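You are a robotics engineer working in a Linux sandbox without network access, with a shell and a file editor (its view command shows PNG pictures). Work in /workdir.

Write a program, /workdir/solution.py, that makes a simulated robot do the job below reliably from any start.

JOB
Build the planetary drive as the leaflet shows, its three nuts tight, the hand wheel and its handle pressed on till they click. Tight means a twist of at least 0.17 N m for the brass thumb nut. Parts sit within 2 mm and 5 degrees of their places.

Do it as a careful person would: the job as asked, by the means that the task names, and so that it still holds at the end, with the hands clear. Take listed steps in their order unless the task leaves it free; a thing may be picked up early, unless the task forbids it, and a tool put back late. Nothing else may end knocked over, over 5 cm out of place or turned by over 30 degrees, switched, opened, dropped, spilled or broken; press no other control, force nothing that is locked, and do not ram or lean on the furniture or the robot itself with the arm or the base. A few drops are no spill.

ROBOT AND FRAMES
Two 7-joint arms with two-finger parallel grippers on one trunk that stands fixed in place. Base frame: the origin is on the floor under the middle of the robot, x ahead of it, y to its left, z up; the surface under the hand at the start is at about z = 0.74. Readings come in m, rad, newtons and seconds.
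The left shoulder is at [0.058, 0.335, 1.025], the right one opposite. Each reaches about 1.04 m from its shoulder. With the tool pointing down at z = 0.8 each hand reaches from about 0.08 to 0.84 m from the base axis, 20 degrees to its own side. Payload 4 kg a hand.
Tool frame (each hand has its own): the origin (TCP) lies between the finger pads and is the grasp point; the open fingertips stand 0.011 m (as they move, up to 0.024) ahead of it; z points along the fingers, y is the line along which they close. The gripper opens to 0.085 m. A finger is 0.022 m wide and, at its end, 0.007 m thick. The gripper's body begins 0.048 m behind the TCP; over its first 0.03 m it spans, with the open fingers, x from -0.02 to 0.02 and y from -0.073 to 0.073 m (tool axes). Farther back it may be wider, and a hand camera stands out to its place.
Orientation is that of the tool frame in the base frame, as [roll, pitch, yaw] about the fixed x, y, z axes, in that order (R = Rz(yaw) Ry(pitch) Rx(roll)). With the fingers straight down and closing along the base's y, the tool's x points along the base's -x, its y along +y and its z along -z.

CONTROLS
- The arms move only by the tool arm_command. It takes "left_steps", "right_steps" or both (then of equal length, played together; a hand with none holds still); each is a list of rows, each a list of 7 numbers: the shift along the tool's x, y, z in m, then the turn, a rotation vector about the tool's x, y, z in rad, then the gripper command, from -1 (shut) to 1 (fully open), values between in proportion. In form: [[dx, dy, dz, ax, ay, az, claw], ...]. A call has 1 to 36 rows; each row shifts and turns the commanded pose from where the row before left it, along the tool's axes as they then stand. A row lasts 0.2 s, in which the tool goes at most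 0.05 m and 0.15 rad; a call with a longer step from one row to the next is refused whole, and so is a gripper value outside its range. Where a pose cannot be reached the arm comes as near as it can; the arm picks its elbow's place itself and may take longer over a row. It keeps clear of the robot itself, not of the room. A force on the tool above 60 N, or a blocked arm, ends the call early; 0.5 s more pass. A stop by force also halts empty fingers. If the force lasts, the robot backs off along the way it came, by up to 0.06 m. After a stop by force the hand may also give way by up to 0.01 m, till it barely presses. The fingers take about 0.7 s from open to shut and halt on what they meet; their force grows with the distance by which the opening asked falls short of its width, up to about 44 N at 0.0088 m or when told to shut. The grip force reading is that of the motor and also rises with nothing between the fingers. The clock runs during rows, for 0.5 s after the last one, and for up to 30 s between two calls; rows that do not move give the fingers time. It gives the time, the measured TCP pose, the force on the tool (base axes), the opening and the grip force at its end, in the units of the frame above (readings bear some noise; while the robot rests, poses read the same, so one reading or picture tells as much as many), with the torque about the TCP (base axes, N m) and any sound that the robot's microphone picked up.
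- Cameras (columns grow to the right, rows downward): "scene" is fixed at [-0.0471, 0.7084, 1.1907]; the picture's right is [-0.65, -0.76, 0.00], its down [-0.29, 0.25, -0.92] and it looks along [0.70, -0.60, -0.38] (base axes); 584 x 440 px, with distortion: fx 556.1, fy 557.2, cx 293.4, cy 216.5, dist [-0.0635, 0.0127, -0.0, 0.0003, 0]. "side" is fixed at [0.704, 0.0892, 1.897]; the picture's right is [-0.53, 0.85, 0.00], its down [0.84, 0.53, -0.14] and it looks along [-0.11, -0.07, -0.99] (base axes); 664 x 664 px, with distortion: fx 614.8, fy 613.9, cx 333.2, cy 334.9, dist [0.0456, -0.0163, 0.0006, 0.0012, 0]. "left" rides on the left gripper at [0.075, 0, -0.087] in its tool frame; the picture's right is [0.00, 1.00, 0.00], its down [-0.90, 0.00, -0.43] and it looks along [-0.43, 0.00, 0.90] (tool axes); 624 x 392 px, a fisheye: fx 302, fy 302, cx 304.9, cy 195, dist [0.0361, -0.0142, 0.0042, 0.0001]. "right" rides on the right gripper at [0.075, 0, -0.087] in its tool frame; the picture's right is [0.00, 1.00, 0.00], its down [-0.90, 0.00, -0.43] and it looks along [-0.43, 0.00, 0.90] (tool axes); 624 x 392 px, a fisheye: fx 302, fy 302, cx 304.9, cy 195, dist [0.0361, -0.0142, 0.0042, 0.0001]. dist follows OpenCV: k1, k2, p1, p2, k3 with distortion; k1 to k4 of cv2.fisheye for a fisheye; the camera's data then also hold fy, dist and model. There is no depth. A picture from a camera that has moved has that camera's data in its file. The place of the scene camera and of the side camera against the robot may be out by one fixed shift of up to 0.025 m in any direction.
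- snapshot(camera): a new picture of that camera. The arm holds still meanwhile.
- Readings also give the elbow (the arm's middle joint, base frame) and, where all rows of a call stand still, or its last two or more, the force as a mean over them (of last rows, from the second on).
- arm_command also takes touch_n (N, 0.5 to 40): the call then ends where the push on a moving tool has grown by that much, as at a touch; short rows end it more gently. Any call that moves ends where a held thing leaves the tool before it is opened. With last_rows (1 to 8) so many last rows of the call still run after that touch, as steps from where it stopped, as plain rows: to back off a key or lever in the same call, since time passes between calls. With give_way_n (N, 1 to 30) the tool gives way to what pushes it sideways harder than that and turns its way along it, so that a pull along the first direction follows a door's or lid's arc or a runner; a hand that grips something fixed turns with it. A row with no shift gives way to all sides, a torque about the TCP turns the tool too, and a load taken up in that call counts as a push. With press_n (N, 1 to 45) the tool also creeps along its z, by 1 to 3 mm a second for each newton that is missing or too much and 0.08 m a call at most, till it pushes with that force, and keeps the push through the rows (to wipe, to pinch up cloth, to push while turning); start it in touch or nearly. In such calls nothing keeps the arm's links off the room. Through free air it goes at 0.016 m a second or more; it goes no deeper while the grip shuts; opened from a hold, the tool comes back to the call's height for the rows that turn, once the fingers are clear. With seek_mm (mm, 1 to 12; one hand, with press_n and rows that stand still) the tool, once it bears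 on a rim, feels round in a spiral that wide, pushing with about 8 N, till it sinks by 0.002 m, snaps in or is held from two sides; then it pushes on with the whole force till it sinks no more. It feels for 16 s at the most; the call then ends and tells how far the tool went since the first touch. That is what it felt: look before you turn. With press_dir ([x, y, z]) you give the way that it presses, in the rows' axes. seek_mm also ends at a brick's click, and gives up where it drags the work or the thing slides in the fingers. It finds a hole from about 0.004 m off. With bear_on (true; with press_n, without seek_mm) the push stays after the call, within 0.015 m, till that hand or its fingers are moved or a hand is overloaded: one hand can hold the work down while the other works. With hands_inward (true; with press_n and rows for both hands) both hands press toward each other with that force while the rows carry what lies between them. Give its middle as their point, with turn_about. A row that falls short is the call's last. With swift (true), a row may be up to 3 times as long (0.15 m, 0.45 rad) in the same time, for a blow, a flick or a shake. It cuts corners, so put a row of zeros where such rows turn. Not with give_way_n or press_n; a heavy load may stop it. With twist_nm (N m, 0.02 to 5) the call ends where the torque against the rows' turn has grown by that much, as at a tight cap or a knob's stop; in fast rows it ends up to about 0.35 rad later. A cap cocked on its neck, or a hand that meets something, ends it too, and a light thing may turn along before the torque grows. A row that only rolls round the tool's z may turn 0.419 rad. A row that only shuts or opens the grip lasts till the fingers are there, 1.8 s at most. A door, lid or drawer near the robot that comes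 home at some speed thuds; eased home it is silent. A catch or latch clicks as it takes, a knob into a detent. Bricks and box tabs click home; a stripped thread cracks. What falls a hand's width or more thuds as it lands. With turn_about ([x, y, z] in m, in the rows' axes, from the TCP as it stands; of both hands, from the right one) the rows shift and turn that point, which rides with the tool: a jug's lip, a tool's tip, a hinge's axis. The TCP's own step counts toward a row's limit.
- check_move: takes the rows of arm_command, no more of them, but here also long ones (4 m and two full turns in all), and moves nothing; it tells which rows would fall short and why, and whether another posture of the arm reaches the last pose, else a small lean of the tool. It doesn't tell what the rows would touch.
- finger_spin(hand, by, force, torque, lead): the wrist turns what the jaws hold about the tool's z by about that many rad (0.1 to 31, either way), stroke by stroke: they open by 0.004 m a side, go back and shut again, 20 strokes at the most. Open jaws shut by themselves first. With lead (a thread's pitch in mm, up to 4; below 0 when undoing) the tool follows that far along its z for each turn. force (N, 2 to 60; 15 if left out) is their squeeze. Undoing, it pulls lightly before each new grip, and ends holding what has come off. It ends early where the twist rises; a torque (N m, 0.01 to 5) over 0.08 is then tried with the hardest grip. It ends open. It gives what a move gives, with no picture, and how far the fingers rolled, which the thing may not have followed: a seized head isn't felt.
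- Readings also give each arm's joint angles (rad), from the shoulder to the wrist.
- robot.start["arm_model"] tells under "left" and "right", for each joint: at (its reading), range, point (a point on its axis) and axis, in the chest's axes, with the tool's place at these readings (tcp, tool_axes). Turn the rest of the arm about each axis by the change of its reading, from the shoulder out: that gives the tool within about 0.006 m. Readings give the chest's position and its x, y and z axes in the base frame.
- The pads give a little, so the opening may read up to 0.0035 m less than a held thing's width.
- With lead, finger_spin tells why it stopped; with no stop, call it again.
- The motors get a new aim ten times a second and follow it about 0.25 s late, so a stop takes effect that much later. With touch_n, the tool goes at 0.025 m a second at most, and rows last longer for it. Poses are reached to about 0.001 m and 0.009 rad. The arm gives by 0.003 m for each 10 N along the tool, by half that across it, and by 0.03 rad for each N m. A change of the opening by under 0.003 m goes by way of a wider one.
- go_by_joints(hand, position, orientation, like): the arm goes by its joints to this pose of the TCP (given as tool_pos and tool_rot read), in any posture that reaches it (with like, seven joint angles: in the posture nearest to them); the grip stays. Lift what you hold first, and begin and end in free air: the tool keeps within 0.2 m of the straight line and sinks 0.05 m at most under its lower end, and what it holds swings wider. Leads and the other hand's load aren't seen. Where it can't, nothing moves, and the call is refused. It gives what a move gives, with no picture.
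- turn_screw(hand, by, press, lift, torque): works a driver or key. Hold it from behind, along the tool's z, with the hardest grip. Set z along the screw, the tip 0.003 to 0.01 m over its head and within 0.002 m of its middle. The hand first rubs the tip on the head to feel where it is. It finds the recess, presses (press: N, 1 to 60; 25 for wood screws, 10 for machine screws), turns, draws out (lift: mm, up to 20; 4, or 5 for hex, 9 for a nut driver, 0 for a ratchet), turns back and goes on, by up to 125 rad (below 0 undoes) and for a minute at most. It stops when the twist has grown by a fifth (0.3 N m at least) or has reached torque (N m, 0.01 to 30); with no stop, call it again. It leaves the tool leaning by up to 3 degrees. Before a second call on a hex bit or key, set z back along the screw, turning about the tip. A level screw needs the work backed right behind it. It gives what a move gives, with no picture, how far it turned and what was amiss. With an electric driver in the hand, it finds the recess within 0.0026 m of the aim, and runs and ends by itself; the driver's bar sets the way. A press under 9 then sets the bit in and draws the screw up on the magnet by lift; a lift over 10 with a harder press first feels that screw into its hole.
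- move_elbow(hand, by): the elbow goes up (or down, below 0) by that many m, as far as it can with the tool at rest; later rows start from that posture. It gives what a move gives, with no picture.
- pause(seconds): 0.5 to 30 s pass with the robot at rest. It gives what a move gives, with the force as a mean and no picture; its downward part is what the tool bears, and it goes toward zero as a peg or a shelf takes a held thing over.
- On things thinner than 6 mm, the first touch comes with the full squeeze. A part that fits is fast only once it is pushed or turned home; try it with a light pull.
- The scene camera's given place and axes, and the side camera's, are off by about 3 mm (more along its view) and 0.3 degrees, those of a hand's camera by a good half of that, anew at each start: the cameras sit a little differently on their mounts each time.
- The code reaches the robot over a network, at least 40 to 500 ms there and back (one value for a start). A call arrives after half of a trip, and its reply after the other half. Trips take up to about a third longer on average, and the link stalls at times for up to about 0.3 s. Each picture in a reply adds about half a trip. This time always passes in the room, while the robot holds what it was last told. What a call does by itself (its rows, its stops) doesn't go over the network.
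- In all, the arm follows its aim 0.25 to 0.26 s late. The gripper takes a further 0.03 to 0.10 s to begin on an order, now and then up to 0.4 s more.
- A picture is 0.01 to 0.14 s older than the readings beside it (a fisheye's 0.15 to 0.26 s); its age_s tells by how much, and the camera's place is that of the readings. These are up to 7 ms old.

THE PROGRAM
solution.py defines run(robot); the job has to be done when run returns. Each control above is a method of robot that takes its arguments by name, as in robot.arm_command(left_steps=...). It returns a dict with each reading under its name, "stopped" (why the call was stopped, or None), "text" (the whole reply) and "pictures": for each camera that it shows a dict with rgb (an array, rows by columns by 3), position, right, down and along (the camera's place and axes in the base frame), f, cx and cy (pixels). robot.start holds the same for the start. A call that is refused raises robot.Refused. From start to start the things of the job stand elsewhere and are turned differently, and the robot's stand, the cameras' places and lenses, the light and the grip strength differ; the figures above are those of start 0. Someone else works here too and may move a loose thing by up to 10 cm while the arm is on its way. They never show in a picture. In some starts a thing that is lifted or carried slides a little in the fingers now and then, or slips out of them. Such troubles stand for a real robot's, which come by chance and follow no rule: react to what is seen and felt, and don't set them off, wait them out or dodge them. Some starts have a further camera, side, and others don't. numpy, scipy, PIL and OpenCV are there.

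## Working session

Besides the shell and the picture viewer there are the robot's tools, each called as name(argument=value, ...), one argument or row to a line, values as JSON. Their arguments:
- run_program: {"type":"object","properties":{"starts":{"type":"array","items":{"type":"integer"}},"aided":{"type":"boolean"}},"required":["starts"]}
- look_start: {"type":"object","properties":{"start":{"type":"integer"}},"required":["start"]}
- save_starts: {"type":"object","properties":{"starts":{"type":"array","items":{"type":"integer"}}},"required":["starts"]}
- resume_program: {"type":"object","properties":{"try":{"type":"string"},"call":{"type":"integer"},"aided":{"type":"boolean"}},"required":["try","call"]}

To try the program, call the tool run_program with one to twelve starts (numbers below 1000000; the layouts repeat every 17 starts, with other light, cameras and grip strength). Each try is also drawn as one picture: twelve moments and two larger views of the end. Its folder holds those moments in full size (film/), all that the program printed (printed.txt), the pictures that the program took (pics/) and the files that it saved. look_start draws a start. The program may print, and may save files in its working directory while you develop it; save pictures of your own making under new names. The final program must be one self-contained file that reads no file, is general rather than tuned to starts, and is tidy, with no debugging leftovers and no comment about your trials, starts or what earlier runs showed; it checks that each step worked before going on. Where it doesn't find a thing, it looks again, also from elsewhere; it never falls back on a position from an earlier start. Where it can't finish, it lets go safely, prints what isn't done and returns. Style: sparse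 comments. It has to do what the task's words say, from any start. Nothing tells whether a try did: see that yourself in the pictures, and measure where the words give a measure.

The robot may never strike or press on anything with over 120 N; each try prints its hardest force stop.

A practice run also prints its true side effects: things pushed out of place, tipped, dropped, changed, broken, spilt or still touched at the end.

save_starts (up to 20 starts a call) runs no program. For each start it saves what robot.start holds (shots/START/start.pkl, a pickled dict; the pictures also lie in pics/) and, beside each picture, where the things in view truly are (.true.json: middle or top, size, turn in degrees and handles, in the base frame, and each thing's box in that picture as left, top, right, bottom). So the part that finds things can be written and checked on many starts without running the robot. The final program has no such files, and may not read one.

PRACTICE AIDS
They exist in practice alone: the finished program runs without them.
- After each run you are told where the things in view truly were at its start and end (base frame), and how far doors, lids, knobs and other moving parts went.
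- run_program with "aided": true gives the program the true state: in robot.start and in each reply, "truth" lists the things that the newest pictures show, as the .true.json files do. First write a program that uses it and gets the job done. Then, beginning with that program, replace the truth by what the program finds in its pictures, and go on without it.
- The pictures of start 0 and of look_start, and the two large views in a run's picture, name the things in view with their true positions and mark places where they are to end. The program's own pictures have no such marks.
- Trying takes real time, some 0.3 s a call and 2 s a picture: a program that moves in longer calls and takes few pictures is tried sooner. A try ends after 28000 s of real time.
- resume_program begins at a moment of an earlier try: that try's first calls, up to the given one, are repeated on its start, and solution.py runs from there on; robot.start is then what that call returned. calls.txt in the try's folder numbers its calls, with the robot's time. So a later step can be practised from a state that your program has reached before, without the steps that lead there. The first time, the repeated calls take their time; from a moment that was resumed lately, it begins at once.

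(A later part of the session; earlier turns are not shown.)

```bash
cd /workdir; cat src/h_bench.py src/i_hand.py
```

```text
# ---------------------------------------------------------------- the bench and what lies on it

STOCK = {'ring': 2, 'bridge': 1, 'sun carrier': 1, 'planet': 6, 'sun': 1, 'handle': 1, 'nut': 3, 'wheel': 1,
         'pulley carrier': 1, 'bearing': 2}


class Bench:
    """Both arms and what they have seen."""

    def __init__(self, robot):
        self.robot = robot
        self.arms = [Arm(robot, 'left'), Arm(robot, 'right')]
        self.active = None
        self.base = self.leaflet = self.border = None
        self.loose, self.built = [], []
        self.clutter = np.zeros((0, 3))

    def obstacles(self, *without):
        parts = [p for p in [self.base] + self.built + self.loose if p and p not in without]
        sheet = [] if self.leaflet is None else [apply(self.leaflet, Sheet().hull)]
        return np.vstack([apply(p.pose, p.shape.hull) for p in parts] + sheet + [self.clutter])

    def travel(self, arm, T, opening=None, rest=1):
        if self.active is not arm:
            for other in self.arms:
                if other is not arm:
                    self.park(other)
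            self.active = arm
        self.go(arm, T, opening, rest)

    def go(self, arm, T, opening=None, rest=1):
        T = arm.leaned(T)
        if opening is not None:
            arm.asked = opening
        for _ in range(2):
            path, speed = route(arm, T, self.obstacles(arm.held)), 150 if arm.held else 240
            rows = arm.rows(path, speed)
            if path[-1][2, 3] > T[2, 3] + 0.01:
                rows += [arm.row()] + arm.rows([T], speed, path[-1])
            if not arm.send(rows + [arm.row()] * rest):
                raise Trouble(f'the {arm.side} hand was stopped: {arm.reply["stopped"]}')
            arm.trim()
            if np.linalg.norm(arm.tool[:3, 3] - T[:3, 3]) < 6:
                return
        raise Trouble(f'the {arm.side} hand fell short')

    def park(self, arm):
        place = np.array([300, 480 * arm.sign, 1000])
        if np.linalg.norm(arm.aim[:3, 3] - place) > 20:
            self.go(arm, arm.facing(place, np.clip(arm.wound(arm.aim), 0.5, 4.0)), rest=0)

    def look_from(self, arm, place, wound=0.1, pitch=0.0):
        self.travel(arm, arm.facing(place, wound, pitch), opening=85)
        return arm.look()

    def sweep(self, arm, shift=0.0):
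        """Pictures of the table on this arm's side."""
        x, y = self.base.place[:2]
        y += 250 * arm.sign + shift
        return [self.look_from(arm, [x + ahead, y, TABLE + up - abs(shift)], pitch=pitch)
                for ahead, up, pitch in ((-250, 220, 0.0), (-90, 225, 0.1), (50, 240, 0.4))]

    def circle_base(self, arm):
        place = self.base.place + 150 * UP
        inward = polar(-max(apart(place, arm.shoulder) - 690, 0), arm.bearing(place))
        return [self.look_from(arm, place + inward, wound) for wound in (0.1, 1.7, 3.2, 4.6)]

    def survey(self):
        views = [[arm.view(self.robot.start)] if arm.side in self.robot.start['pictures'] else [] for arm in self.arms]
        for place in ([450, 130, 1020], [480, 0, 960], [520, 200, 980], [500, -150, 980]):
            views[0].append(self.look_from(self.arms[0], np.array(place, float), pitch=0.2))
            found = Chart(sum(views, []), (350, -400), (900, 450)).find('base', 1, least=0.22)
            if found:
                break
        else:
            raise Trouble('the base was not found')
        self.base = Part('base', upright(*found[0][:3, 3], wrap(yaw_of(found[0]), THIRD)))
        near = []
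        for arm, group in zip(self.arms, views):
            group += self.sweep(arm)
            near.append(self.circle_base(arm))
            group += near[-1]
        self.base.pose, mounts, score = calibrate([g[-7:] for g in views], self.base.pose)
        log('base', np.round(self.base.place, 2), yaw_of(self.base.pose), score)
        if score < 0.3:
            raise Trouble('the base does not look as it should')
        for arm, group, mount in zip(self.arms, views, mounts):
            arm.mount = mount
            log(np.round(mount[:3, 3] - MOUNT[:3, 3], 2), np.round(1000 * rotvec(mount[:3, :3] @ MOUNT[:3, :3].T), 1))
            for view in group:
                view.mount = mount
        views = sum(views, [])
        self.leaflet = find_leaflet(views, self.base.pose)
        self.take_stock(views)

    def take_stock(self, views, centre=None, radius=None):
        """Finds the loose parts anew, all over the table or within `radius` of `centre`."""
        low, high = self.base.place[:2] + [-385, -620], self.base.place[:2] + [350, 515]
        if centre is not None:
            low, high = np.maximum(low, centre[:2] - radius), np.minimum(high, centre[:2] + radius)
        chart = Chart(views, low, high)
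        if self.border is None:
            self.border = chart.border()
        self.loose = [p for p in self.loose if p in (a.held for a in self.arms)
                      or not ((p.place[:2] > low + 10) & (p.place[:2] < high - 10)).all()]
        chart.close(self.obstacles(), 7)
        for kind, count in STOCK.items():
            count -= sum(p.kind == kind for p in self.loose + self.built)
            if count > 0:
                self.loose += [Part(kind, T) for T in chart.find(kind, count, self.border)]
        if centre is None and self.border is not None:
            foreign = chart.open & (chart.points[..., 1] < self.border - 25) & (chart.blend('clutter') > 0.5)
            self.clutter = chart.points[foreign][::2] + 35 * UP


# ---------------------------------------------------------------- taking, carrying and setting down

class Handler(Bench):
    def arm_costs(self):
        return [(arm, 0 if arm is self.active else 1.5) for arm in self.arms]

    def plan_direct(self, part, target):
        """(cost, (arm, grasp)) for taking the part to the target in one grip."""
        return best_grasp(self.arm_costs(), part, SLIGHT, self.obstacles(part),
                          lambda arm, H: target.best(arm, H, part.pose @ H)[0])

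    def free_spots(self, part):
        points = self.obstacles(part)[::3, :2]
        spots = np.mgrid[self.base.place[0] - 300:self.base.place[0] - 60:20, -240:330:20].reshape(2, -1).T
        room = cKDTree(points).query(spots)[0] - part.shape.radius
        cost = np.linalg.norm(spots - self.base.place[:2] + [150, 0], axis=1) + 8 * np.maximum(55 - room, 0)
        spots = spots[np.argsort(cost)][room[np.argsort(cost)] > 20][:40:4]
        return [Target(part.kind, alike('nut', upright(*spot, TABLE))[::2], 20, self.obstacles(part)) for spot in spots]

    def plan_relay(self, part):
        """(cost, (arm, grasp)) for moving the part to a spot that is handier."""
        spots = self.free_spots(part)
        return best_grasp(self.arm_costs(), part, STEEP, self.obstacles(part),
                          lambda arm, H: self.best_spot(arm, H, part.pose @ H, spots)[0])

    @staticmethod
    def best_spot(arm, grasp, start, spots):
        for rank, spot in enumerate(spots):
            cost, goal = spot.best(arm, grasp, start)
            if goal is not None:
                return cost + 0.3 * rank, goal
        return np.inf, None

    def fetch(self, kind, target):
        """Takes a part of this kind in a grip that serves for the target. Gives the arm that holds it."""
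        for _ in range(4):
            parts = [p for p in self.loose if p.kind == kind]
            if not parts:
                raise Trouble(f'no {kind} in sight')
            plans = [(*self.plan_direct(p, target), p) for p in parts]
            cost, choice, part = min(plans, key=lambda plan: plan[0])
            log('direct', [float(round(p[0], 1)) for p in plans])
            if cost > 9:
                plans = [(*self.plan_relay(p), p) for p in parts]
                relay = min(plans, key=lambda plan: plan[0])
                log('relay', [float(round(p[0], 1)) for p in plans])
                if relay[0] + 6 < cost:
                    self.pick(relay[2], *relay[1])
                    self.set_down(relay[1][0])
                    continue
            if choice is None:
                raise Trouble(f'no way to grip the {kind}')
            self.pick(part, *choice)
            return choice[0]
        raise Trouble(f'the {kind} stays out of reach')

    def neighbours(self, part):
        return [(p.shape, p.pose) for p in [self.base] + self.built + self.loose
                if p is not part and apart(p.place, part.place) < p.shape.radius + part.shape.radius + 60]

    def pick(self, part, arm, grasp):
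        T = part.pose @ grasp
        log('pick', part.kind, arm.side, np.round(part.place), 'yaw', round(arm.yaw_and_lean(T)[0], 2), 'lean', round(np.degrees(leaning(T) / 15)))
        points = self.obstacles()
        above = next(S for S in (arm.leaned(shifted(T, up * UP)) for up in range(30, 200, 10))
                     if clearance(S, 85, points) > 12 and S[2, 3] - T[2, 3] > part.shape.height - 10)
        self.travel(arm, above, opening=85)
        view = arm.look()
        pose, score = locate(part.kind, [view], part.pose, 9, self.neighbours(part), any_turn=PERIOD[part.kind] == TOOTH)
        match = colour_match(part.kind, [view], pose)
        log(f'  seen {np.round(pose[:3, 3] - part.place, 1)} score {score:.2f} colour {match:.2f}')
        if score * match < 0.3:
            raise Trouble(f'the {part.kind} is not where it was')
        turned = pose @ upright(0, 0, 0, -yaw_of(inverse(part.pose) @ pose) * (PERIOD[part.kind] == TOOTH))
        T, part.pose = turned @ grasp, pose
        arm.move(arm.leaned(shifted(T, (above[2, 3] - T[2, 3]) * UP)), opening=part.width + SPARE, rest=1)
        rise = min(max(part.shape.height + TABLE - (T[2, 3] - fingertip(part.width)) + 4, 12), 22)
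        arm.move(shifted(T, rise * UP))
        arm.settle(shifted(T, rise * UP), 1.2, 2)
        if not arm.move(shifted(arm.aim, -UP * (arm.tool[2, 3] - T[2, 3])), touch_n=5) and arm.tool[2, 3] > T[2, 3] + 2.5:
            raise Trouble(f'the fingers met something over the {part.kind}')
        arm.grip(0)
        log(f'  gripped {arm.opening:.1f} err {np.round(arm.tool[:3, 3] - T[:3, 3], 1)} F {arm.force}')
        if not -4 < arm.opening - part.width < 2:
            raise Trouble(f'the {part.kind} is not between the fingers')
        hold = inverse(arm.tool) @ part.pose
        grip_point = apply(hold @ inverse(part.pose) @ T, [0, 0, 24])
        arm.held, arm.hold = part, shifted(hold, [0, -grip_point[1], 0])
        self.lift(arm, 25)

    def lift(self, arm, by):
        if not arm.move(arm.leaned(shifted(arm.aim, by * UP)), speed=120):
            raise Trouble(f'the {arm.side} hand was stopped: {arm.reply["stopped"]}')
        arm.trim()

    def check_hold(self, arm):
        """Measures how the part lies in the fingers."""
        part, view = arm.held, arm.look()
        if arm.opening < part.width - 5:
            raise Trouble(f'the {part.kind} has slipped out')
        T = arm.tool @ arm.hold
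        turns = np.arange(-5, 6) * min(0.05, 1.5 / part.shape.radius) * bool(PERIOD[part.kind])
        found, support = search(part.shape, [view], T, 4, np.unique(turns), axes=np.array([arm.tool[:3, 1], np.cross(arm.tool[:3, 1], T[:3, 2])]))
        spin = 0.05 * bool(PERIOD[part.kind])
        fixed = fit_in_hand(part.shape, view, arm.hold, [1, 0.5, 0, 0, 0, spin])
        start = inverse(arm.tool) @ found
        moved = fit_in_hand(part.shape, view, start, [1, 0.5, 0, 0, 0, spin])
        free = fit_in_hand(part.shape, view, max(fixed, moved, key=lambda f: f[2])[0], [1, 0.5, 1, 0.002, 0.03, spin])
        for name, (hold, x, score) in (('fixed', fixed), ('moved', moved), ('free', free)):
            d = inverse(arm.hold) @ hold
            log(f'  hold {name} {np.round(hold[:3, 3] - arm.hold[:3, 3], 2)} {np.round(np.degrees(rotvec(hold[:3, :3] @ arm.hold[:3, :3].T)), 1)} score {score:.2f}')
        fixed = moved if moved[2] > fixed[2] + 0.03 else fixed
        hold, x, score = free if part.kind in ('ring', 'bridge') or free[2] > fixed[2] + 0.08 else fixed
        if score > 0.3:
            arm.hold = hold

    def release(self, arm, pose):
        part = arm.held
        arm.grip(part.width + 6)
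        part.pose, arm.held = pose, None
        return part

    def set_down(self, arm):
        part = arm.held
        goal = self.best_spot(arm, inverse(arm.hold), arm.aim, self.free_spots(part))[1]
        if goal is None:
            raise Trouble(f'no room to set down the {part.kind}')
        T = goal @ inverse(arm.hold)
        log('set down at', np.round(goal[:3, 3]))
        self.travel(arm, shifted(T, 12 * UP))
        arm.move(shifted(T, -4 * UP), touch_n=3)
        pose = arm.tool @ arm.hold
        log('  down', np.round(pose[:3, 3] - goal[:3, 3], 1), arm.reply['stopped'])
        self.release(arm, upright(*pose[:2, 3], TABLE, yaw_of(pose)))
        self.lift(arm, part.shape.height + 15)
```

```bash
cd /workdir; cat src/j_job.py; cat dev/main1.py dev/z_dev.py dev/build.py
```

```text
# ---------------------------------------------------------------- the job

NUT_SEAT, THREAD, THREAD_LENGTH, FIRST_TURN = 87.4, 1.0, 6.2, 0.9
CARRIER_YAW = np.pi / 3


class Step:
    """`seat` gives the part's place, `rise` is how far above that it first touches, and the hand lets go `short` above it."""

    def __init__(self, kind, seat, rise, put, finish=None, short=0.0):
        self.kind, self.seat, self.rise, self.put, self.finish, self.short = kind, seat, rise, put, finish, short


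class Job(Handler):
    def seat(self, height, radius=0.0, angle=0.0, yaw=0.0):
        return self.base.pose @ upright(*polar(radius, angle)[:2], height, yaw)

    def inward(self, T):
        return (self.base.place - T[:3, 3]) * [1, 1, 0] / PIN_CIRCLE

    def carrier(self):
        return [p for p in self.built if 'carrier' in p.kind][-1]

    def planets(self):
        return [p for p in self.built[self.built.index(self.carrier()):] if p.kind == 'planet']

    def carrier_turn(self):
        """How far the uppermost carrier is turned from where the leaflet has it."""
        return wrap(yaw_of(inverse(self.base.pose) @ self.carrier().pose) - CARRIER_YAW, THIRD)

    def steps(self):
        def planet(height, spoke):
            a = CARRIER_YAW + self.carrier_turn() + spoke
            return self.seat(height, PIN_CIRCLE - 0.6, a, -2 * a - TOOTH / 2)

        def sun(height):
            nominal = CARRIER_YAW + 4 * self.carrier_turn()
            planets = [inverse(self.base.pose) @ p.pose for p in self.planets()]
            wanted = np.array([2 * np.arctan2(T[1, 3], T[0, 3]) - yaw_of(T) + TOOTH / 2 for T in planets])
            return self.seat(height, yaw=nominal + np.angle(np.exp(12j * (wanted - nominal)).sum()) / 12)

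        def stage(height):
            return [Step('ring', lambda: self.seat(height), 94.5 - height, self.slide_on),
                    *(Step('planet', lambda a=a: planet(height, a), 16.5, self.mesh) for a in SPOKES)]

        return [
            Step('bearing', lambda: self.seat(9), 7.5, self.slide_on),
            Step('pulley carrier', lambda: self.seat(10.5, yaw=CARRIER_YAW), 5.5, self.slide_on),
            *stage(30.2),
            Step('sun carrier', lambda: sun(30.2), 13.5, self.mesh),
            *stage(55.2),
            Step('sun', lambda: sun(55.2), 13.5, self.mesh, self.set_train),
            Step('bridge', lambda: self.seat(80.4), 25, self.slide_on),
            Step('bearing', lambda: self.seat(82.9), 22.5, self.slide_on, self.push_home, short=8.5),
            *(Step('nut', lambda a=a: self.seat(NUT_SEAT, STUD_CIRCLE, a), 9, self.start_thread, self.screw_down, THREAD_LENGTH)
              for a in SPOKES),
            Step('wheel', lambda: self.seat(96.3, yaw=-np.pi / 2), 8.5, self.press_on),
            Step('handle', lambda: self.built[-1].pose @ upright(WHEEL_PIN, 0, 11.7), 15, self.press_on)]

    def target(self, step):
        kind, seat = step.kind, step.seat()
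        return Target(kind, alike(kind, shifted(seat, step.short * UP)), step.rise - step.short, self.obstacles(*self.loose),
                      FIRST_TURN * (kind == 'nut'), self.inward(seat) * (kind == 'planet'))

    def fit(self, step):
        target = self.target(step)
        arm = self.fetch(step.kind, target)
        goal = self.bring(arm, target)
        step.put(arm, goal)
        self.leave(arm, goal if step.kind == 'nut' else shifted(goal, -step.short * UP))

    def bring(self, arm, target):
        """Brings the held part just over the target. Gives the one of its poses that it is headed for."""
        part = arm.held
        goal = target.best(arm, inverse(arm.hold), arm.aim)[1]
        if goal is None:
            raise Trouble(f'the {part.kind} cannot be brought to its place in this grip')
        self.travel(arm, shifted(goal, UP * (target.rise + 10)) @ inverse(arm.hold))
        self.check_hold(arm)
        T = shifted(goal, (target.rise + 3) * UP) @ inverse(arm.hold)
        if not arm.move(T, speed=100):
            raise Trouble(f'the {part.kind} met something on the way down')
        holes = polar(STUD_CIRCLE, np.array(SPOKES)) if part.kind in ('ring', 'bridge') else [[0, 0, 0]]
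        miss = arm.settle(T, 0.5, points=apply(arm.hold, holes))
        log(f'  over seat: yaw {arm.yaw_and_lean(T)[0]:.2f} lean {np.degrees(leaning(T) / 15):.0f} miss {miss:.2f}', where(arm, goal))
        return goal

    @staticmethod
    def above(arm, goal):
        return (arm.tool @ arm.hold)[2, 3] - goal[2, 3]

    def lower(self, arm, goal, force, beyond=4.0):
        arm.move(shifted(arm.aim, -UP * (self.above(arm, goal) + beyond)), touch_n=force)
        log('  lowered', where(arm, goal))

    def seek(self, arm, goal):
        arm.send([arm.row()] * 3, press_n=12, seek_mm=3, press_dir=list(-arm.aim[2, :3]))
        log('  sought', where(arm, goal))

    def slide_on(self, arm, goal):
        self.lower(arm, goal, 10, 0.0 if arm.held.kind == 'bearing' and self.built else 4.0)
        for _ in range(2):
            if self.above(arm, goal) > 1.7:
                self.seek(arm, goal)
        if self.above(arm, goal) > 1.7:
            raise Trouble(f'the {arm.held.kind} does not go down')

    def mesh(self, arm, goal):
        """Lowers a gear without pushing, as the carriers tip easily. Where its teeth land on others, it is turned a little."""
        for turn in (0, 0.13, -0.13, 0.26):
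            if turn:
                T = shifted(goal @ upright(0, 0, 0, turn), 0.7 * self.inward(goal) + UP * (self.above(arm, goal) + 2)) @ inverse(arm.hold)
                arm.move(T, speed=100)
                arm.settle(T, 0.6, 2)
            self.lower(arm, goal, 4, 0.0)
            if self.above(arm, goal) < 6:
                return
        raise Trouble(f'the {arm.held.kind} does not mesh')

    def press_on(self, arm, goal):
        for force in (12, 10, 10):
            self.lower(arm, goal, force, 10)
            if arm.heard('click', 'snap'):
                return
        raise Trouble(f'the {arm.held.kind} does not click')

    def start_thread(self, arm, goal):
        for again in range(3):
            self.lower(arm, goal, 5)
            if again:
                self.seek(arm, goal)
            arm.move(shifted(arm.aim, -1.5 * UP))
            arm.turn(inverse(arm.hold), FIRST_TURN, THREAD)
            log('  turned', where(arm, goal))
            arm.move(shifted(arm.aim, 14 * UP), touch_n=6)
            log('  pulled', where(arm, goal))
            if self.above(arm, goal) < 2:
                return
            arm.turn(inverse(arm.hold), -FIRST_TURN)
        raise Trouble('the nut does not take the thread')

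    def leave(self, arm, pose):
        part = self.release(arm, pose)
        self.loose.remove(part)
        self.built.append(part)
        self.inspect(arm)

    def inspect(self, arm):
        part = self.built[-1]
        self.lift(arm, max(TABLE + 135, part.place[2] + part.shape.height + 25) - (arm.aim[2, 3] - 24))
        arm.move(opening=85, rest=4)
        view = arm.look()
        pose, score = fit_pose(part.shape, [view], part.pose, (1, 1, 1, 0, 0, 0.1 * bool(PERIOD[part.kind])), others=self.around(part))
        log(f'  built {part.kind} {np.round(pose[:3, 3] - part.place, 2)} yaw {np.degrees(yaw_of(inverse(part.pose) @ pose)):.1f} score {score:.2f}')
        if part.kind == 'wheel':
            part.pose = part.pose @ upright(0, 0, 0, yaw_of(inverse(part.pose) @ pose))
        if 1 < len(self.built) < 13:
            self.follow_train(view)

    def around(self, *without):
        return [(p.shape, p.pose) for p in [self.base] + self.built if p not in without]

    def follow_train(self, view):
        """The carrier turns freely; this finds how it and its planets stand now."""
        carrier, planets = self.carrier(), self.planets()
        best = 0.0, 0.0
        for turn in (0, -0.1, 0.1, -0.2, 0.2):
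            swing = self.base.pose @ upright(0, 0, 0, turn) @ inverse(self.base.pose)
            others = self.around(carrier, *planets) + [(p.shape, swing @ p.pose) for p in planets]
            pose, score = fit_pose(carrier.shape, [view], swing @ carrier.pose, (1, 1, 0, 0, 0, 0.1), others=others)
            best = max(best, (score - 0.1 * abs(turn), yaw_of(inverse(carrier.pose) @ pose)))
        if best[0] > 0.25:
            self.turn_train(best[1])
        log(f'  carrier by {np.degrees(best[1]):.1f} to {np.degrees(self.carrier_turn()):.1f} score {best[0]:.2f}')
        if len(planets) == 3:
            found = [locate('planet', [view], p.pose, 2.5, self.around(p)) for p in planets]
            arms = np.array([T[:2, 3] @ [1, 1j] for T, _ in found]), np.array([p.place[:2] @ [1, 1j] for p in planets])
            log('  planets', np.round([s for _, s in found], 2))
            if min(score for _, score in found) > 0.3:
                self.turn_train(np.angle(np.vdot(arms[1] - arms[1].mean(), arms[0])))
                for planet, (T, _) in zip(planets, found):
                    planet.pose = upright(*planet.place, yaw_of(T))
            log(f'  carrier to {np.degrees(self.carrier_turn()):.1f}')

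    def turn_train(self, angle):
        swing = self.base.pose @ upright(0, 0, 0, angle) @ inverse(self.base.pose)
        for part in self.built[self.built.index(self.carrier()):]:
            if part.kind != 'ring':
                part.pose = swing @ part.pose @ upright(0, 0, 0, angle * {'planet': -3, 'sun': 3}.get(part.kind, 0))

    def stroke(self, part, place, level):
        """The arm, the grasp, and the first and last yaw of the widest clockwise sweep in which it can hold the part."""
        points, best = self.obstacles(part), (0,)
        for arm, penalty in self.arm_costs():
            yaws = arm.bearing(place) + arm.sign * np.arange(0.2, 5.15, 0.1)[::-arm.sign]
            for pitch in np.radians([0, 9, -9, 14, -14]):
                grasp, count = grasp_at((level - 7 * abs(pitch)) * UP, 0, pitch, part.width), 0
                for i, yaw in enumerate(yaws):
                    T = upright(*place, yaw) @ grasp
                    count = count + 1 if arm.reaches(T) and clearance(T, part.width + SPARE, points) > 2 else 0
                    if count > best[0] + penalty:
                        best = count, arm, grasp, yaws[i - count + 1], yaw
                if best[0] == len(yaws):
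                    break
        if best[0] < 5:
            raise Trouble(f'no room to turn the {part.kind}')
        return best[1:]

    def reach_down(self, arm, T, opening):
        self.travel(arm, shifted(T, 22 * UP), opening)
        arm.settle(shifted(T, 22 * UP), 1.0, 2)
        return arm.move(shifted(arm.aim, -UP * (arm.tool[2, 3] - T[2, 3])), touch_n=5)

    def set_train(self):
        """Turns the sun gear till the planets stand between the studs, as on the leaflet."""
        sun = self.built[-1]
        for _ in range(3):
            if abs(self.carrier_turn()) < 0.035:
                return
            arm, grasp, first, last = self.stroke(sun, sun.place, 28)
            angle = np.clip(4 * self.carrier_turn() + 0.05 * np.sign(self.carrier_turn()), last - first, first - last)
            yaw = np.clip(arm.yaw_and_lean(arm.aim)[0], last + max(angle, 0), first + min(angle, 0))
            self.reach_down(arm, upright(*sun.place, yaw) @ grasp, sun.width + SPARE)
            arm.grip(sun.width - 5)
            before = arm.yaw_and_lean(arm.tool)[0]
            arm.turn(grasp, angle, twist_nm=0.15)
            self.turn_train((arm.yaw_and_lean(arm.tool)[0] - before) / 4)
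            arm.grip(sun.width + SPARE)
            self.inspect(arm)

    def push_home(self):
        """The ribs keep the fingers from taking the bearing all the way, so their tips push it."""
        bearing, arm = self.built[-1], self.active
        poses = [self.seat(0, yaw=yaw) @ grasp_at((bearing.place[2] - TABLE + 7.8) * UP, 0, pitch, 14)
                 for pitch in (0, 0.1, -0.1) for yaw in np.pi / 6 + np.arange(6) * np.pi / 3]
        T = min((T for T in poses if arm.reaches(T)), key=lambda T: leaning(T) + turning(arm, arm.aim, T))
        self.reach_down(arm, shifted(T, 3 * UP), 14)
        arm.move(shifted(arm.aim, -UP * (arm.tool[2, 3] - T[2, 3] + 6)), touch_n=12)
        high = arm.tool[2, 3] - T[2, 3]
        log('  pushed', np.round(arm.tool[:3, 3] - T[:3, 3], 1), arm.force)
        self.lift(arm, 35)
        if high > 2:
            raise Trouble('the bearing does not go down')

    def screw_down(self):
        nut, floor = self.built[-1], TABLE + NUT_SEAT
        arm, grasp, first, last = self.stroke(nut, [*nut.place[:2], floor], 9.0)
        log('  strokes', arm.side, round(leaning(grasp) / 15, 2), first, last)

        def poise(yaw):
            if abs(arm.yaw_and_lean(arm.aim)[0] - yaw) > 0.02:
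                arm.turn(grasp, arm.yaw_and_lean(arm.aim)[0] - yaw)
            arm.settle(upright(*nut.place[:2], max(nut.place[2] - 1, floor), yaw) @ grasp, 1.0, 4, height=1.2)

        def tighten(torque):
            poise((first + last) / 2 + 0.2)
            arm.read(self.robot.finger_spin(hand=arm.side, by=0.8, lead=THREAD, torque=torque))
            arm.aim, arm.asked = arm.tool, nut.width + SPARE
            return 'twist' in (arm.reply['stopped'] or '')

        self.reach_down(arm, upright(*nut.place, first) @ grasp, nut.width + SPARE)
        for _ in range(int(50 / (first - last)) + 3):
            poise(first)
            arm.grip(nut.width - 4.5)
            if arm.opening < nut.width - 2.5:
                raise Trouble('the nut is not between the fingers')
            free = arm.turn(grasp, first - last, THREAD * (nut.place[2] > floor + 1.5), twist_nm=0.1)
            nut.pose = shifted(nut.pose, UP * THREAD * (arm.yaw_and_lean(arm.tool)[0] - first) / (2 * np.pi))
            log(f'  stroke at {nut.place[2] - floor:.2f} tool {(arm.tool @ inverse(grasp))[2, 3] - floor:.1f} w {arm.opening:.1f} F {arm.force}')
            arm.grip(nut.width + SPARE)
            left = nut.place[2] - floor
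            if (not free or left < -0.5) and (tighten(0.25) or left < 0.3 and tighten(0.2)):
                break
        else:
            raise Trouble('the nut does not get tight')
        log(f'  tight at {left:.2f}')
        nut.pose = upright(*nut.place[:2], floor)
        self.inspect(arm)

    def recover(self, kind):
        arm = self.active
        if arm.held and arm.opening < arm.held.width - 5:
            self.loose.remove(arm.held)
            arm.held = None
        if arm.held:
            self.lift(arm, 30)
            self.set_down(arm)
            return
        if arm.opening < 80 and arm.asked == 0:
            arm.grip(arm.opening + 8)
        centre = np.array([*arm.tool[:2, 3], TABLE])
        views = [self.look_from(arm, centre + [0, 0, 170], wound) for wound in (0.1, 1.8, 3.5)]
        self.take_stock(views, centre, 130)
        if sum(p.kind == kind for p in self.loose + self.built) < STOCK[kind]:
            self.take_stock(views + self.sweep(self.arms[0]) + self.sweep(self.arms[1]))

    def attempt(self, step):
        for _ in range(3):
            try:
                self.fit(step)
                break
            except Trouble as trouble:
                log('TROUBLE', trouble)
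                self.recover(step.kind)
        else:
            raise Trouble(f'the {step.kind} could not be fitted')
        if step.finish:
            step.finish()


def run(robot):
    robot=Spy(robot)
    job=restore(robot,BLOB) if BLOB else Job(robot); _J.append(job)
    try:
        if not BLOB: job.survey(); dump(job,'00')
        for i,step in enumerate(job.steps()):
            if i<len(job.built): continue
            log('=====',i,step.kind)
            job.attempt(step); dump(job,f'{i+1:02d}')
        job.park(job.active); print('done')
    except Exception:
        log(_tb.format_exc()); print(_tb.format_exc()[-300:])


import pickle as _pk, base64 as _b64, time as _time, traceback as _tb
np.set_printoptions(suppress=True, linewidth=200)
_LOG=open('log.txt','w')
_C=[0,0.0]
def log(*a): print(f'[{_C[0]} {_C[1]:.0f}s]',*a,file=_LOG,flush=True)
_N=[0]
_view=Arm.view
def _view2(self,reply):
    v=_view(self,reply); _N[0]+=1; v.n=_N[0]
    _pk.dump(dict(png=cv2.imencode('.png',v.rgb)[1],f=v.focal[0],fy=v.focal[1],cx=v.centre[0],cy=v.centre[1],dist=v.dist,tool=v.tool,mount=v.mount,opening=v.opening,side=self.side,
        held=self.held and self.held.kind,hold=self.hold,parts=[(p.kind,p.pose) for p in _J[0].built+_J[0].loose+[_J[0].base] if p] if _J else []),open(f'w_{_N[0]:03d}.pkl','wb'))
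    log(f'   (look {_N[0]} {self.side})',np.round(self.reply.get(self.side+'_joint angles',[0]),1))
    return v
Arm.view=_view2
_J=[]
class Spy:
    def __init__(s,r): s.r=r; s.start=r.start; s.Refused=r.Refused
    def __getattr__(s,k):
        f=getattr(s.r,k)
        def g(**kw):
            o=f(**kw); _C[0]+=1; _C[1]=o.get('time',_C[1])
            extra=[l for l in o['text'].split('\n') if not l.startswith(('time:','left_','right_','chest ')) and 'joints allow' not in l and k!='snapshot']
            if extra: log('   !',k,[e.replace('the force on the tool changed by as much as was asked; the commanded pose now lies on the row\'s line, as far along as the tool got','touch') for e in extra])
            return o
        return g
def dump(job,name):
    st=dict(call=_C[0],base=job.base.pose,leaflet=job.leaflet,border=job.border,clutter=job.clutter.astype(np.float32),loose=[(p.kind,p.pose) for p in job.loose],built=[(p.kind,p.pose) for p in job.built],
        active=job.arms.index(job.active),arms=[(a.mount,a.aim,a.asked,job.loose.index(a.held) if a.held else None,a.hold) for a in job.arms],shoulders=[a.shoulder for a in job.arms])
    _pk.dump(st,open(f'state_{name}.pkl','wb')); log('STATE',name,'call',_C[0])
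def restore(robot,blob):
    st=_pk.loads(_b64.b64decode(blob))
    job=Job(robot); _C[0]=st['call']
    job.base=Part('base',st['base']); job.leaflet=st['leaflet']; job.border=st['border']; job.clutter=st['clutter']
    job.loose=[Part(*p) for p in st['loose']]; job.built=[Part(*p) for p in st['built']]; job.active=job.arms[st['active']]
    for a,(m,aim,asked,held,hold) in zip(job.arms,st['arms']):
        a.mount,a.aim,a.asked,a.hold=m,aim,asked,hold; a.held=None if held is None else job.loose[held]
        if np.linalg.norm(a.aim[:3,3]-a.tool[:3,3])>6 or np.abs(a.aim-a.tool)[:3,:3].max()>0.03: log('DIVERGED',a.side,np.round(a.aim-a.tool,2)[:3].ravel()); a.aim=a.tool
    return job
_send=Arm.send
def _send2(self,rows,**o):
    want=self.aim
    for r in rows: want=want@frame(1000*np.array(r[:3]),rot(r[3:6]))
    ok=_send(self,rows,**o)
    if VERBOSE: log('      .',self.side[0],len(rows),o or '',np.round(self.tool[:3,3]-want[:3,3],1),np.round(1000*rotvec(self.tool[:3,:3]@want[:3,:3].T)),'F',self.force,'w',round(self.opening,1))
    return ok
Arm.send=_send2
VERBOSE=False
def where(arm, goal):
    E = arm.tool @ arm.hold
    return f'{np.round(E[:3, 3] - goal[:3, 3], 2)} rot {np.round(np.degrees(rotvec(E[:3, :3] @ goal[:3, :3].T)), 1)} F {arm.force} w {arm.opening:.1f}'
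import sys,glob,base64,pickle
# usage: build.py main.py [state.pkl]
s=''.join(open(f).read() for f in sorted(glob.glob('/workdir/src/[a-y]_*.py')))+open('/workdir/dev/z_dev.py').read()
blob=None
if len(sys.argv)>2:
    b=open(sys.argv[2],'rb').read(); blob=base64.b64encode(b).decode(); print('call',pickle.loads(b)['call'])
s+=f'\nBLOB={blob!r}\n'+open(sys.argv[1]).read()
open('/workdir/solution.py','w').write(s); compile(s,'s','exec')
```

```bash
cd /workdir; ls runs | tail -30 | tr '\n' ' '; grep -l check_move runs/*/calls.txt | head; grep -rh -i -A3 "check" runs/00[1-9]*/printed.txt | cut -c1-400 | head -30; cat dev/main3.py; cat dev/stray.py dev/dv.py dev/sub.py
```

```text
006_start24 006_start25 006_start27 006_start31 007_start0 008_start0 009_start0 010_start17 011_start17 012_start17 013_start17 014_start17 015_start17 016_start17 017_start17 018_start17 019_start17 020_start17 021_start35 021_start36 021_start39 021_start42 021_start43 021_start48 022_start43 023_start43 024_start43 025_start52 025_start55 025_start58 runs/004_start0/calls.txt
runs/008_start0/calls.txt
NAMES={'bearing':'ball bearing','ring':'ring gear','planet':'planet gear','sun':'sun gear','bridge':'bearing bridge','nut':'brass thumb nut'}
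def run(robot):
    robot=Spy(robot)
    job=Job(robot); _J.append(job)
    rng=np.random.default_rng(int(abs(job.arms[0].tool[0,3])*1000)%1000)
    samples=[]
    try:
        job.survey(); steps=job.steps(); nb=int(rng.choice([4,9,13]))
        for i,step in enumerate(steps[:nb]):
            log('=====',i,step.kind); job.attempt(step)
        for part in [job.loose[i] for i in rng.permutation(len(job.loose))]:
            try:
                spot=job.base.place+polar(rng.choice([30,70,130,170,200]),np.pi+rng.uniform(-1.5,1.5))
                high=rng.choice([20,35,60,110])
                tg=Target(part.kind,alike('nut',upright(*spot[:2],TABLE+high))[::2],20,np.zeros((1,3)))
                cost,ch=best_grasp(job.arm_costs(),part,STEEP[:6],job.obstacles(part),lambda a,H:tg.best(a,H,part.pose@H)[0])
                if ch is None: continue
                job.pick(part,*ch); arm=ch[0]
                goal=tg.best(arm,inverse(arm.hold),arm.aim)[1]
                path=route(arm,goal@inverse(arm.hold),job.obstacles(part)); rows=arm.rows(path,150)
                if len(rows)>8: arm.send(rows[:-8]); rows=rows[-8:]
                for r in rows[-2:]: r[6]=(part.width+14)/42.5-1
                arm.asked=part.width+14; arm.send(rows); z=(arm.tool@arm.hold)[2,3]-TABLE
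                job.loose.remove(part); arm.held=None
                centre=np.array([*(arm.tool@arm.hold)[:2,3],TABLE])
                job.lift(arm,40)
                ns=[]; truth={}
                def see(place,w,pitch=0.0):
                    job.travel(arm,arm.facing(place,w,pitch),opening=85); rep=robot.snapshot(camera=arm.side); ns.append(arm.view(rep).n)
                    for t in rep['truth']: truth[tuple(t['centre'])]=t
                for w in (0.1,1.5,2.9,4.3): see(centre+[0,0,170],w)
                known=[apply(p.pose,[0,0,p.shape.height/2]) for p in job.loose+job.built if p.kind==part.kind]+[s['c'] for s in samples if s['kind']==part.kind and s['c'] is not None]
                name=NAMES.get(part.kind,part.kind)
                new=[t for c,t in truth.items() if name in t['name'] and all(np.linalg.norm(1000*np.array(c)-k)>14 for k in known)]
                c=1000*np.array(new[0]['centre']) if new else None
                log('DROP',part.kind,'from',round(z),'at',np.round(centre[:2]-job.base.place[:2]),'->',new and {k:v for k,v in new[0].items() if k not in('box','boxes')},'' if c is None else f'moved {apart(c,centre):.0f}')
                if c is not None:
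                    for w in (4.4,2.3,0.2): see(np.array([c[0],c[1],max(c[2]+85,TABLE+135*(apart(c,job.base.place)<140))]),w,0.0)
                    job.clutter=np.vstack([job.clutter,c+part.shape.radius*np.array([[a,b,0.8] for a in(-.7,0,.7) for b in(-.7,0,.7)])])
                samples.append(dict(kind=part.kind,views=ns,c=c,truth=new and new[0],centre=centre,z=z)); _pk.dump(samples,open('samples.pkl','wb'))
            except Trouble as t:
                log('TROUBLE',t); job.active.held=None; job.active.grip(85); job.lift(job.active,40)
        print('done')
    except Exception:
        log(_tb.format_exc()); print(_tb.format_exc()[-300:])
exec(open('/workdir/dev/dv.py').read())
import time
np.set_printoptions(suppress=True)
V='-v' in sys.argv; sel=[a for a in sys.argv[1:] if a[0]!='-']
def log(*a):
    if V: print(*a)
ims=[]
for D in ('025_start52','025_start55','025_start58'):
    extra=[]
    for i,s in enumerate(pickle.load(open(rundir(D)+'/samples.pkl','rb'))):
        tag=f'{D[-2:]}.{i}'; cache=f'/tmp/stray_{tag}.pkl'
        if sel and tag not in sel:
            try: T=pickle.load(open(cache,'rb')); extra+=[(s['kind'],T)]*(T is not None)
            except FileNotFoundError: pass
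            continue
        vs=[wv(D,n) for n in s['views'][:4]]; known=wraw(D,s['views'][0])['parts']+extra
        t=time.time(); T,sc=find_stray(s['kind'],vs,known,s['centre'],130)
        if T is not None and len(s['views'])>4 and apart(apply(T,SHAPES[s['kind']].middle),s['c'])<40:
            tag+=f' ({sc:.2f} {np.degrees(tilt_of(T)):.0f})'; T,sc=find_stray(s['kind'],vs+[wv(D,n) for n in s['views'][4:]],known,T[:3,3],SHAPES[s['kind']].radius+35)
        pickle.dump(T if sc>0.2 else None,open(cache,'wb'))
        if T is None: print(tag,s['kind'],'none',s['truth'] and s['truth']['tilt']); continue
        if sc>0.2: extra.append((s['kind'],T))
        P=apply(T,SHAPES[s['kind']].skin); c=(P.min(0)+P.max(0))/2
        print(tag,s['kind'],f"{sc:.2f} tilt {np.degrees(tilt_of(T)):.0f}/{s['truth'] and s['truth']['tilt']} low {P[:,2].min()-TABLE:.1f}",'' if s['c'] is None else np.round(c-s['c']),f'{time.time()-t:.0f}s',flush=True)
        v=wv(D,s['views'][-2]); im=overlay(SHAPES[s['kind']],T,v,250,margin=1.4); cv2.putText(im,f"{tag} {sc:.2f}",(3,14),0,0.5,(255,0,0),1); ims.append(im)
grid(ims,7)
import sys,glob,pickle; sys.path.insert(0,'/workdir/dev')
for f in sorted(glob.glob('/workdir/src/[a-e]_*.py')): exec(open(f).read())
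from PIL import Image
from geo import grid
def _mount():
    a=np.array([-np.sin(0.4446),0,np.cos(0.4446)]); r=np.array([0,1.,0])
    return frame([75.2,0,-87.4],np.array([r,np.cross(a,r),a]).T)
MOUNT0=_mount()
def camT(c): return frame(np.array(c['position'])*1000,Rotation.from_matrix(np.array([c['right'],c['down'],c['along']]).T).as_matrix())
def pk(D,t): return pickle.load(open(glob.glob(f'/workdir/runs/{D}*/v_{t}.pkl')[0],'rb'))
def oldview(D,t,mount=None,src='cam'):
    c=pk(D,t)
    tool=camT(c)@inverse(MOUNT0) if src=='cam' else frame(c['p']*1000,c['R'])
    return View(c,tool,MOUNT0 if mount is None else mount,c.get('w',0.085)*1000)
def overlay(shape,T,v,size=420,others=(),margin=1.15):
    p,d=visible_edges(shape,T,v,others)
    uv=v.project(apply(T,p)) if len(p) else v.project(T[None,:3,3])
    lo,hi=uv.min(0),uv.max(0); c=(lo+hi)/2; h=max((hi-lo).max()/2*margin+3,20); s=size/(2*h)
    M=np.array([[s,0,size/2-s*c[0]],[0,s,size/2-s*c[1]]])
    im=cv2.warpAffine(v.rgb,M,(size,size),flags=cv2.INTER_CUBIC)
    im=((im/255.)**0.8*255).astype(np.uint8)
    for q in uv*s+M[:,2]: cv2.circle(im,(int(q[0]*16),int(q[1]*16)),14,(255,0,255),-1,cv2.LINE_AA,4)
    return im
def rundir(D): return sorted(glob.glob(f'/workdir/runs/{D}*'))[0]
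def wv(D,n):
    c=pickle.load(open(f'{rundir(D)}/w_{n:03d}.pkl','rb')); c['rgb']=cv2.imdecode(c['png'],1)
    v=View(c,c['tool'],c['mount'],c['opening']); v.side=c['side']; return v
def wraw(D,n): return pickle.load(open(f'{rundir(D)}/w_{n:03d}.pkl','rb'))
def show(D,n,kind=None,size=460,T=None,margin=1.25):
    v=wv(D,n); c=wraw(D,n)
    if kind is None and c['held']: kind,T=c['held'],v.tool@c['hold']
    elif T is None:
        ps=[p for k,p in c['parts'] if k==kind]; T=min(ps,key=lambda p:apart(p[:3,3],v.tool[:3,3]))
    im=overlay(SHAPES[kind],T,v,size,margin=margin); cv2.putText(im,f'{n} {kind}',(4,16),0,0.55,(255,255,0),1); return im
def state(D,k): return pickle.load(open(rundir(D)+f'/state_{k:02d}.pkl','rb'))
def scene(v,parts,cen,half=100,size=900,dots=True,only=None):
    uv0=v.project(np.array(cen,float)[None])[0]; s=size/(2*half)
    M=np.array([[s,0,size/2-s*uv0[0]],[0,s,size/2-s*uv0[1]]])
    im=cv2.warpAffine(v.rgb,M,(size,size),flags=cv2.INTER_CUBIC); im=((im/255.)**0.8*255).astype(np.uint8)
    for j,(k,P) in enumerate(parts if dots else []):
        if only and k not in only: continue
        p,d=visible_edges(SHAPES[k],P,v,[(SHAPES[a],b) for i,(a,b) in enumerate(parts) if i!=j])
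        if len(p):
            for q in v.project(apply(P,p))*s+M[:,2]: cv2.circle(im,(int(q[0]*16),int(q[1]*16)),18,(255,0,255),-1,cv2.LINE_AA,4)
    return im
def sub(f,a,b):
    f='/workdir/src/'+f if '/' not in f else f
    s=open(f).read(); assert s.count(a)==1,(f,s.count(a),a); open(f,'w').write(s.replace(a,b))
def cut(f,a,b,new):
    f='/workdir/src/'+f if '/' not in f else f
    s=open(f).read(); i=s.index(a); j=s.index(b,i) if b else len(s); open(f,'w').write(s[:i]+new+s[j:])
```

```bash
cd /workdir; grep check_move runs/004_start0/calls.txt runs/008_start0/calls.txt | cut -c1-300 | head -8; grep -h -i "short\|posture\|reach" runs/004_start0/printed.txt runs/008_start0/printed.txt runs/008_start0/log.txt 2>/dev/null | cut -c1-330 | head -12; cat dev/fake.py; ls runs/025_start52 | grep -v "^w_" | tr '\n' ' '; grep -h "DROP" runs/025_*/log.txt | cut -c1-200 | sed -e "s/'name'.*'tilt'/ tilt/" | cut -c1-110
```

```text
runs/004_start0/calls.txt:87 110.2 s check_move
runs/008_start0/calls.txt:11 14.6 s check_move
{'stopped': None, 'text': 'every row is in reach', 'every row is in reach': '', 'truth': [{'name': 'ball bearing', 'centre': [0.509, -0.032, 0.744], 'size': [0.026, 0.026, 0.008], 'yaw': 148.0, 'tilt': 0, 'foot_top_z': [0.74, 0.748]}, {'name': 'ball bearing', 'centre': [0.714, -0.407, 0.744], 'size': [0.026, 0.026, 0.008], 'yaw'
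left hand would fall short: row 3, 4, 5, 6, 7, 8, 9, 10, 11 (row 3: joint 7 at its end (1 is at the shoulder); short by 0.0 m and 0.14 rad; another posture of the arm reaches the last pose)
left hand out of reach, approached as far as the arm can: row 3 (row 3: joint 7 at its end (1 is at the shoulder); short by 0.001 m and 0.14 rad)
# offline planner check from state_00.pkl of runs: fake.py RUN ...
exec(open('/workdir/dev/dv.py').read())
for f in sorted(glob.glob('/workdir/src/[f-y]_*.py')): exec(open(f).read())
import time
np.set_printoptions(suppress=True)
def log(*a): pass
class R: pass
def load(D,k=0):
    r=R(); r.start=pickle.load(open(f'/workdir/shots/{int(rundir(D).split("start")[-1])%17}/start.pkl','rb'))
    job=Job(r); st=state(D,k)
    job.base=Part('base',st['base']); job.leaflet=st['leaflet']; job.border=st['border']; job.clutter=st['clutter']
    job.loose=[Part(*p) for p in st['loose']]; job.built=[Part(*p) for p in st['built']]; job.active=job.arms[st['active']]
    for a,(m,aim,asked,held,hold),sh in zip(job.arms,st['arms'],st['shoulders']): a.mount,a.aim,a.asked,a.shoulder=m,aim,asked,sh
    return job
if __name__=='__main__':
  for D in sys.argv[1:]:
    job=load(D); print(D,np.round(job.base.place),len(job.loose)); line=[]
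    for step in job.steps():
        t=time.time(); kind=step.kind; out=''; tg=job.target(step)
        for k in range(3):
            parts=[p for p in job.loose if p.kind==kind]
            cost,ch,part=min([(*job.plan_direct(p,tg),p) for p in parts],key=lambda a:a[0])
            if cost>9:
                c2,ch2,p2=min([(*job.plan_relay(p),p) for p in parts],key=lambda a:a[0])
                if c2+6<cost:
                    arm,H=ch2; g=job.best_spot(arm,H,p2.pose@H,job.free_spots(p2))[1]
                    out+=f' relay{np.degrees(leaning(H)/15):.0f}'; p2.pose=g; job.active=arm; arm.aim=g@H; continue
            break
        if ch is None: line.append(kind+' FAIL'); job.loose.remove(part); part.pose=step.seat(); job.built.append(part); continue
        arm,H=ch; job.active=arm
        g=tg.best(arm,H,part.pose@H)[1]
        if kind=='planet': out+=f' rad{np.degrees(np.arcsin(min(1,abs(job.inward(g)@(g@H)[:3,0])))):.0f}'
        line.append(f'{kind[:6]} {arm.side[0]} c{cost:.0f} L{np.degrees(leaning(H)/15):.0f} g{clearance(part.pose@H,part.width+SPARE,job.obstacles(part)):.0f}/{clearance(g@H,part.width+6,job.obstacles(part)):.0f}'+out)
        arm.aim=g@H; job.loose.remove(part); part.pose=step.seat(); job.built.append(part)
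    print('  '+' | '.join(line))
calls.txt film film.png log.txt pics printed.txt samples.pkl solution.py [353 506s] DROP nut from 122 at [-18. -24.] -> { tilt: 180, 'foot_top_z': [0.748, 0.763]} moved
[377 541s] DROP nut from 112 at [-190.  -63.] -> [] 
[394 567s] DROP bearing from 61 at [-169.  -22.] -> { tilt: 0, 'foot_top_z': [0.74, 0.748]} move
[418 602s] DROP wheel from 60 at [-117. -164.] -> [] 
[436 632s] DROP handle from 118 at [-14. -27.] -> [] 
[454 663s] DROP nut from 119 at [-23. -20.] -> { tilt: 90, 'foot_top_z': [0.738, 0.767]} move
[166 254s] DROP planet from 109 at [-200.  -10.] -> { tilt: 0, 'foot_top_z': [0.74, 0.758]} moved
[189 290s] DROP planet from 109 at [-17. -69.] -> { tilt: 90, 'foot_top_z': [0.736, 0.777]} moved 3
[216 337s] DROP nut from 33 at [ -53. -162.] -> { tilt: 0, 'foot_top_z': [0.74, 0.755]} move
[239 370s] DROP planet from 58 at [ -17. -169.] -> { tilt: 0, 'foot_top_z': [0.74, 0.759]} moved 
[263 406s] DROP bearing from 67 at [-74.   7.] -> { tilt: 0, 'foot_top_z': [0.74, 0.748]} moved 38
[287 443s] DROP sun from 109 at [-70. 112.] -> { tilt: 0, 'foot_top_z': [0.74, 0.791]} moved 16
[312 476s] DROP ring from 63 at [-109.  132.] -> { tilt: 0, 'foot_top_z': [0.74, 0.765]} moved 26
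[337 516s] DROP handle from 37 at [-171. -114.] -> [] 
[355 546s] DROP planet from 107 at [-40. -58.] -> { tilt: 0, 'foot_top_z': [0.74, 0.758]} moved 4
[380 584s] DROP nut from 108 at [-20.  28.] -> { tilt: 48, 'foot_top_z': [0.742, 0.775]} moved
[405 623s] DROP planet from 108 at [-62. 117.] -> { tilt: 138, 'foot_top_z': [0.73, 0.774]} moved 
[429 662s] DROP wheel from 65 at [-104.  -82.] -> [] 
[446 692s] DROP sun carrier from 105 at [-26.  -4.] -> { tilt: 0, 'foot_top_z': [0.78, 0.822]} move
[471 729s] DROP nut from 59 at [-127.  -27.] -> [] 
[490 761s] DROP bridge from 106 at [-51.  51.] -> { tilt: 25, 'foot_top_z': [0.74, 0.799]} move
[129 230s] DROP nut from 39 at [-177.   92.] -> { tilt: 0, 'foot_top_z': [0.74, 0.755]} moved
[153 277s] DROP bridge from 108 at [-109.   69.] -> { tilt: 7, 'foot_top_z': [0.738, 0.769]} mo
[178 323s] DROP wheel from 109 at [-8. 28.] -> [] 
[197 360s] DROP nut from 83 at [-153.   74.] -> { tilt: 180, 'foot_top_z': [0.74, 0.755]} moved
[222 403s] DROP planet from 108 at [-31.  -0.] -> { tilt: 12, 'foot_top_z': [0.788, 0.815]} moved 35
[246 446s] DROP ring from 86 at [-182.  -84.] -> { tilt: 24, 'foot_top_z': [0.726, 0.817]} moved 31
[275 508s] DROP sun from 87 at [-26. 167.] -> { tilt: 109, 'foot_top_z': [0.727, 0.776]} moved 54
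[301 560s] DROP planet from 54 at [-29. 167.] -> { tilt: 0, 'foot_top_z': [0.74, 0.759]} moved 33
[326 607s] DROP handle from 103 at [-177.  -93.] -> [] 
[345 646s] DROP nut from 102 at [-119.   54.] -> [] 
[362 680s] DROP planet from 108 at [-4. 29.] -> { tilt: 138, 'foot_top_z': [0.738, 0.782]} moved 46
[388 724s] DROP planet from 108 at [-63. -36.] -> { tilt: 126, 'foot_top_z': [0.732, 0.775]} move
[414 778s] DROP planet from 108 at [-29. -66.] -> { tilt: 0, 'foot_top_z': [0.78, 0.799]} moved 31
```

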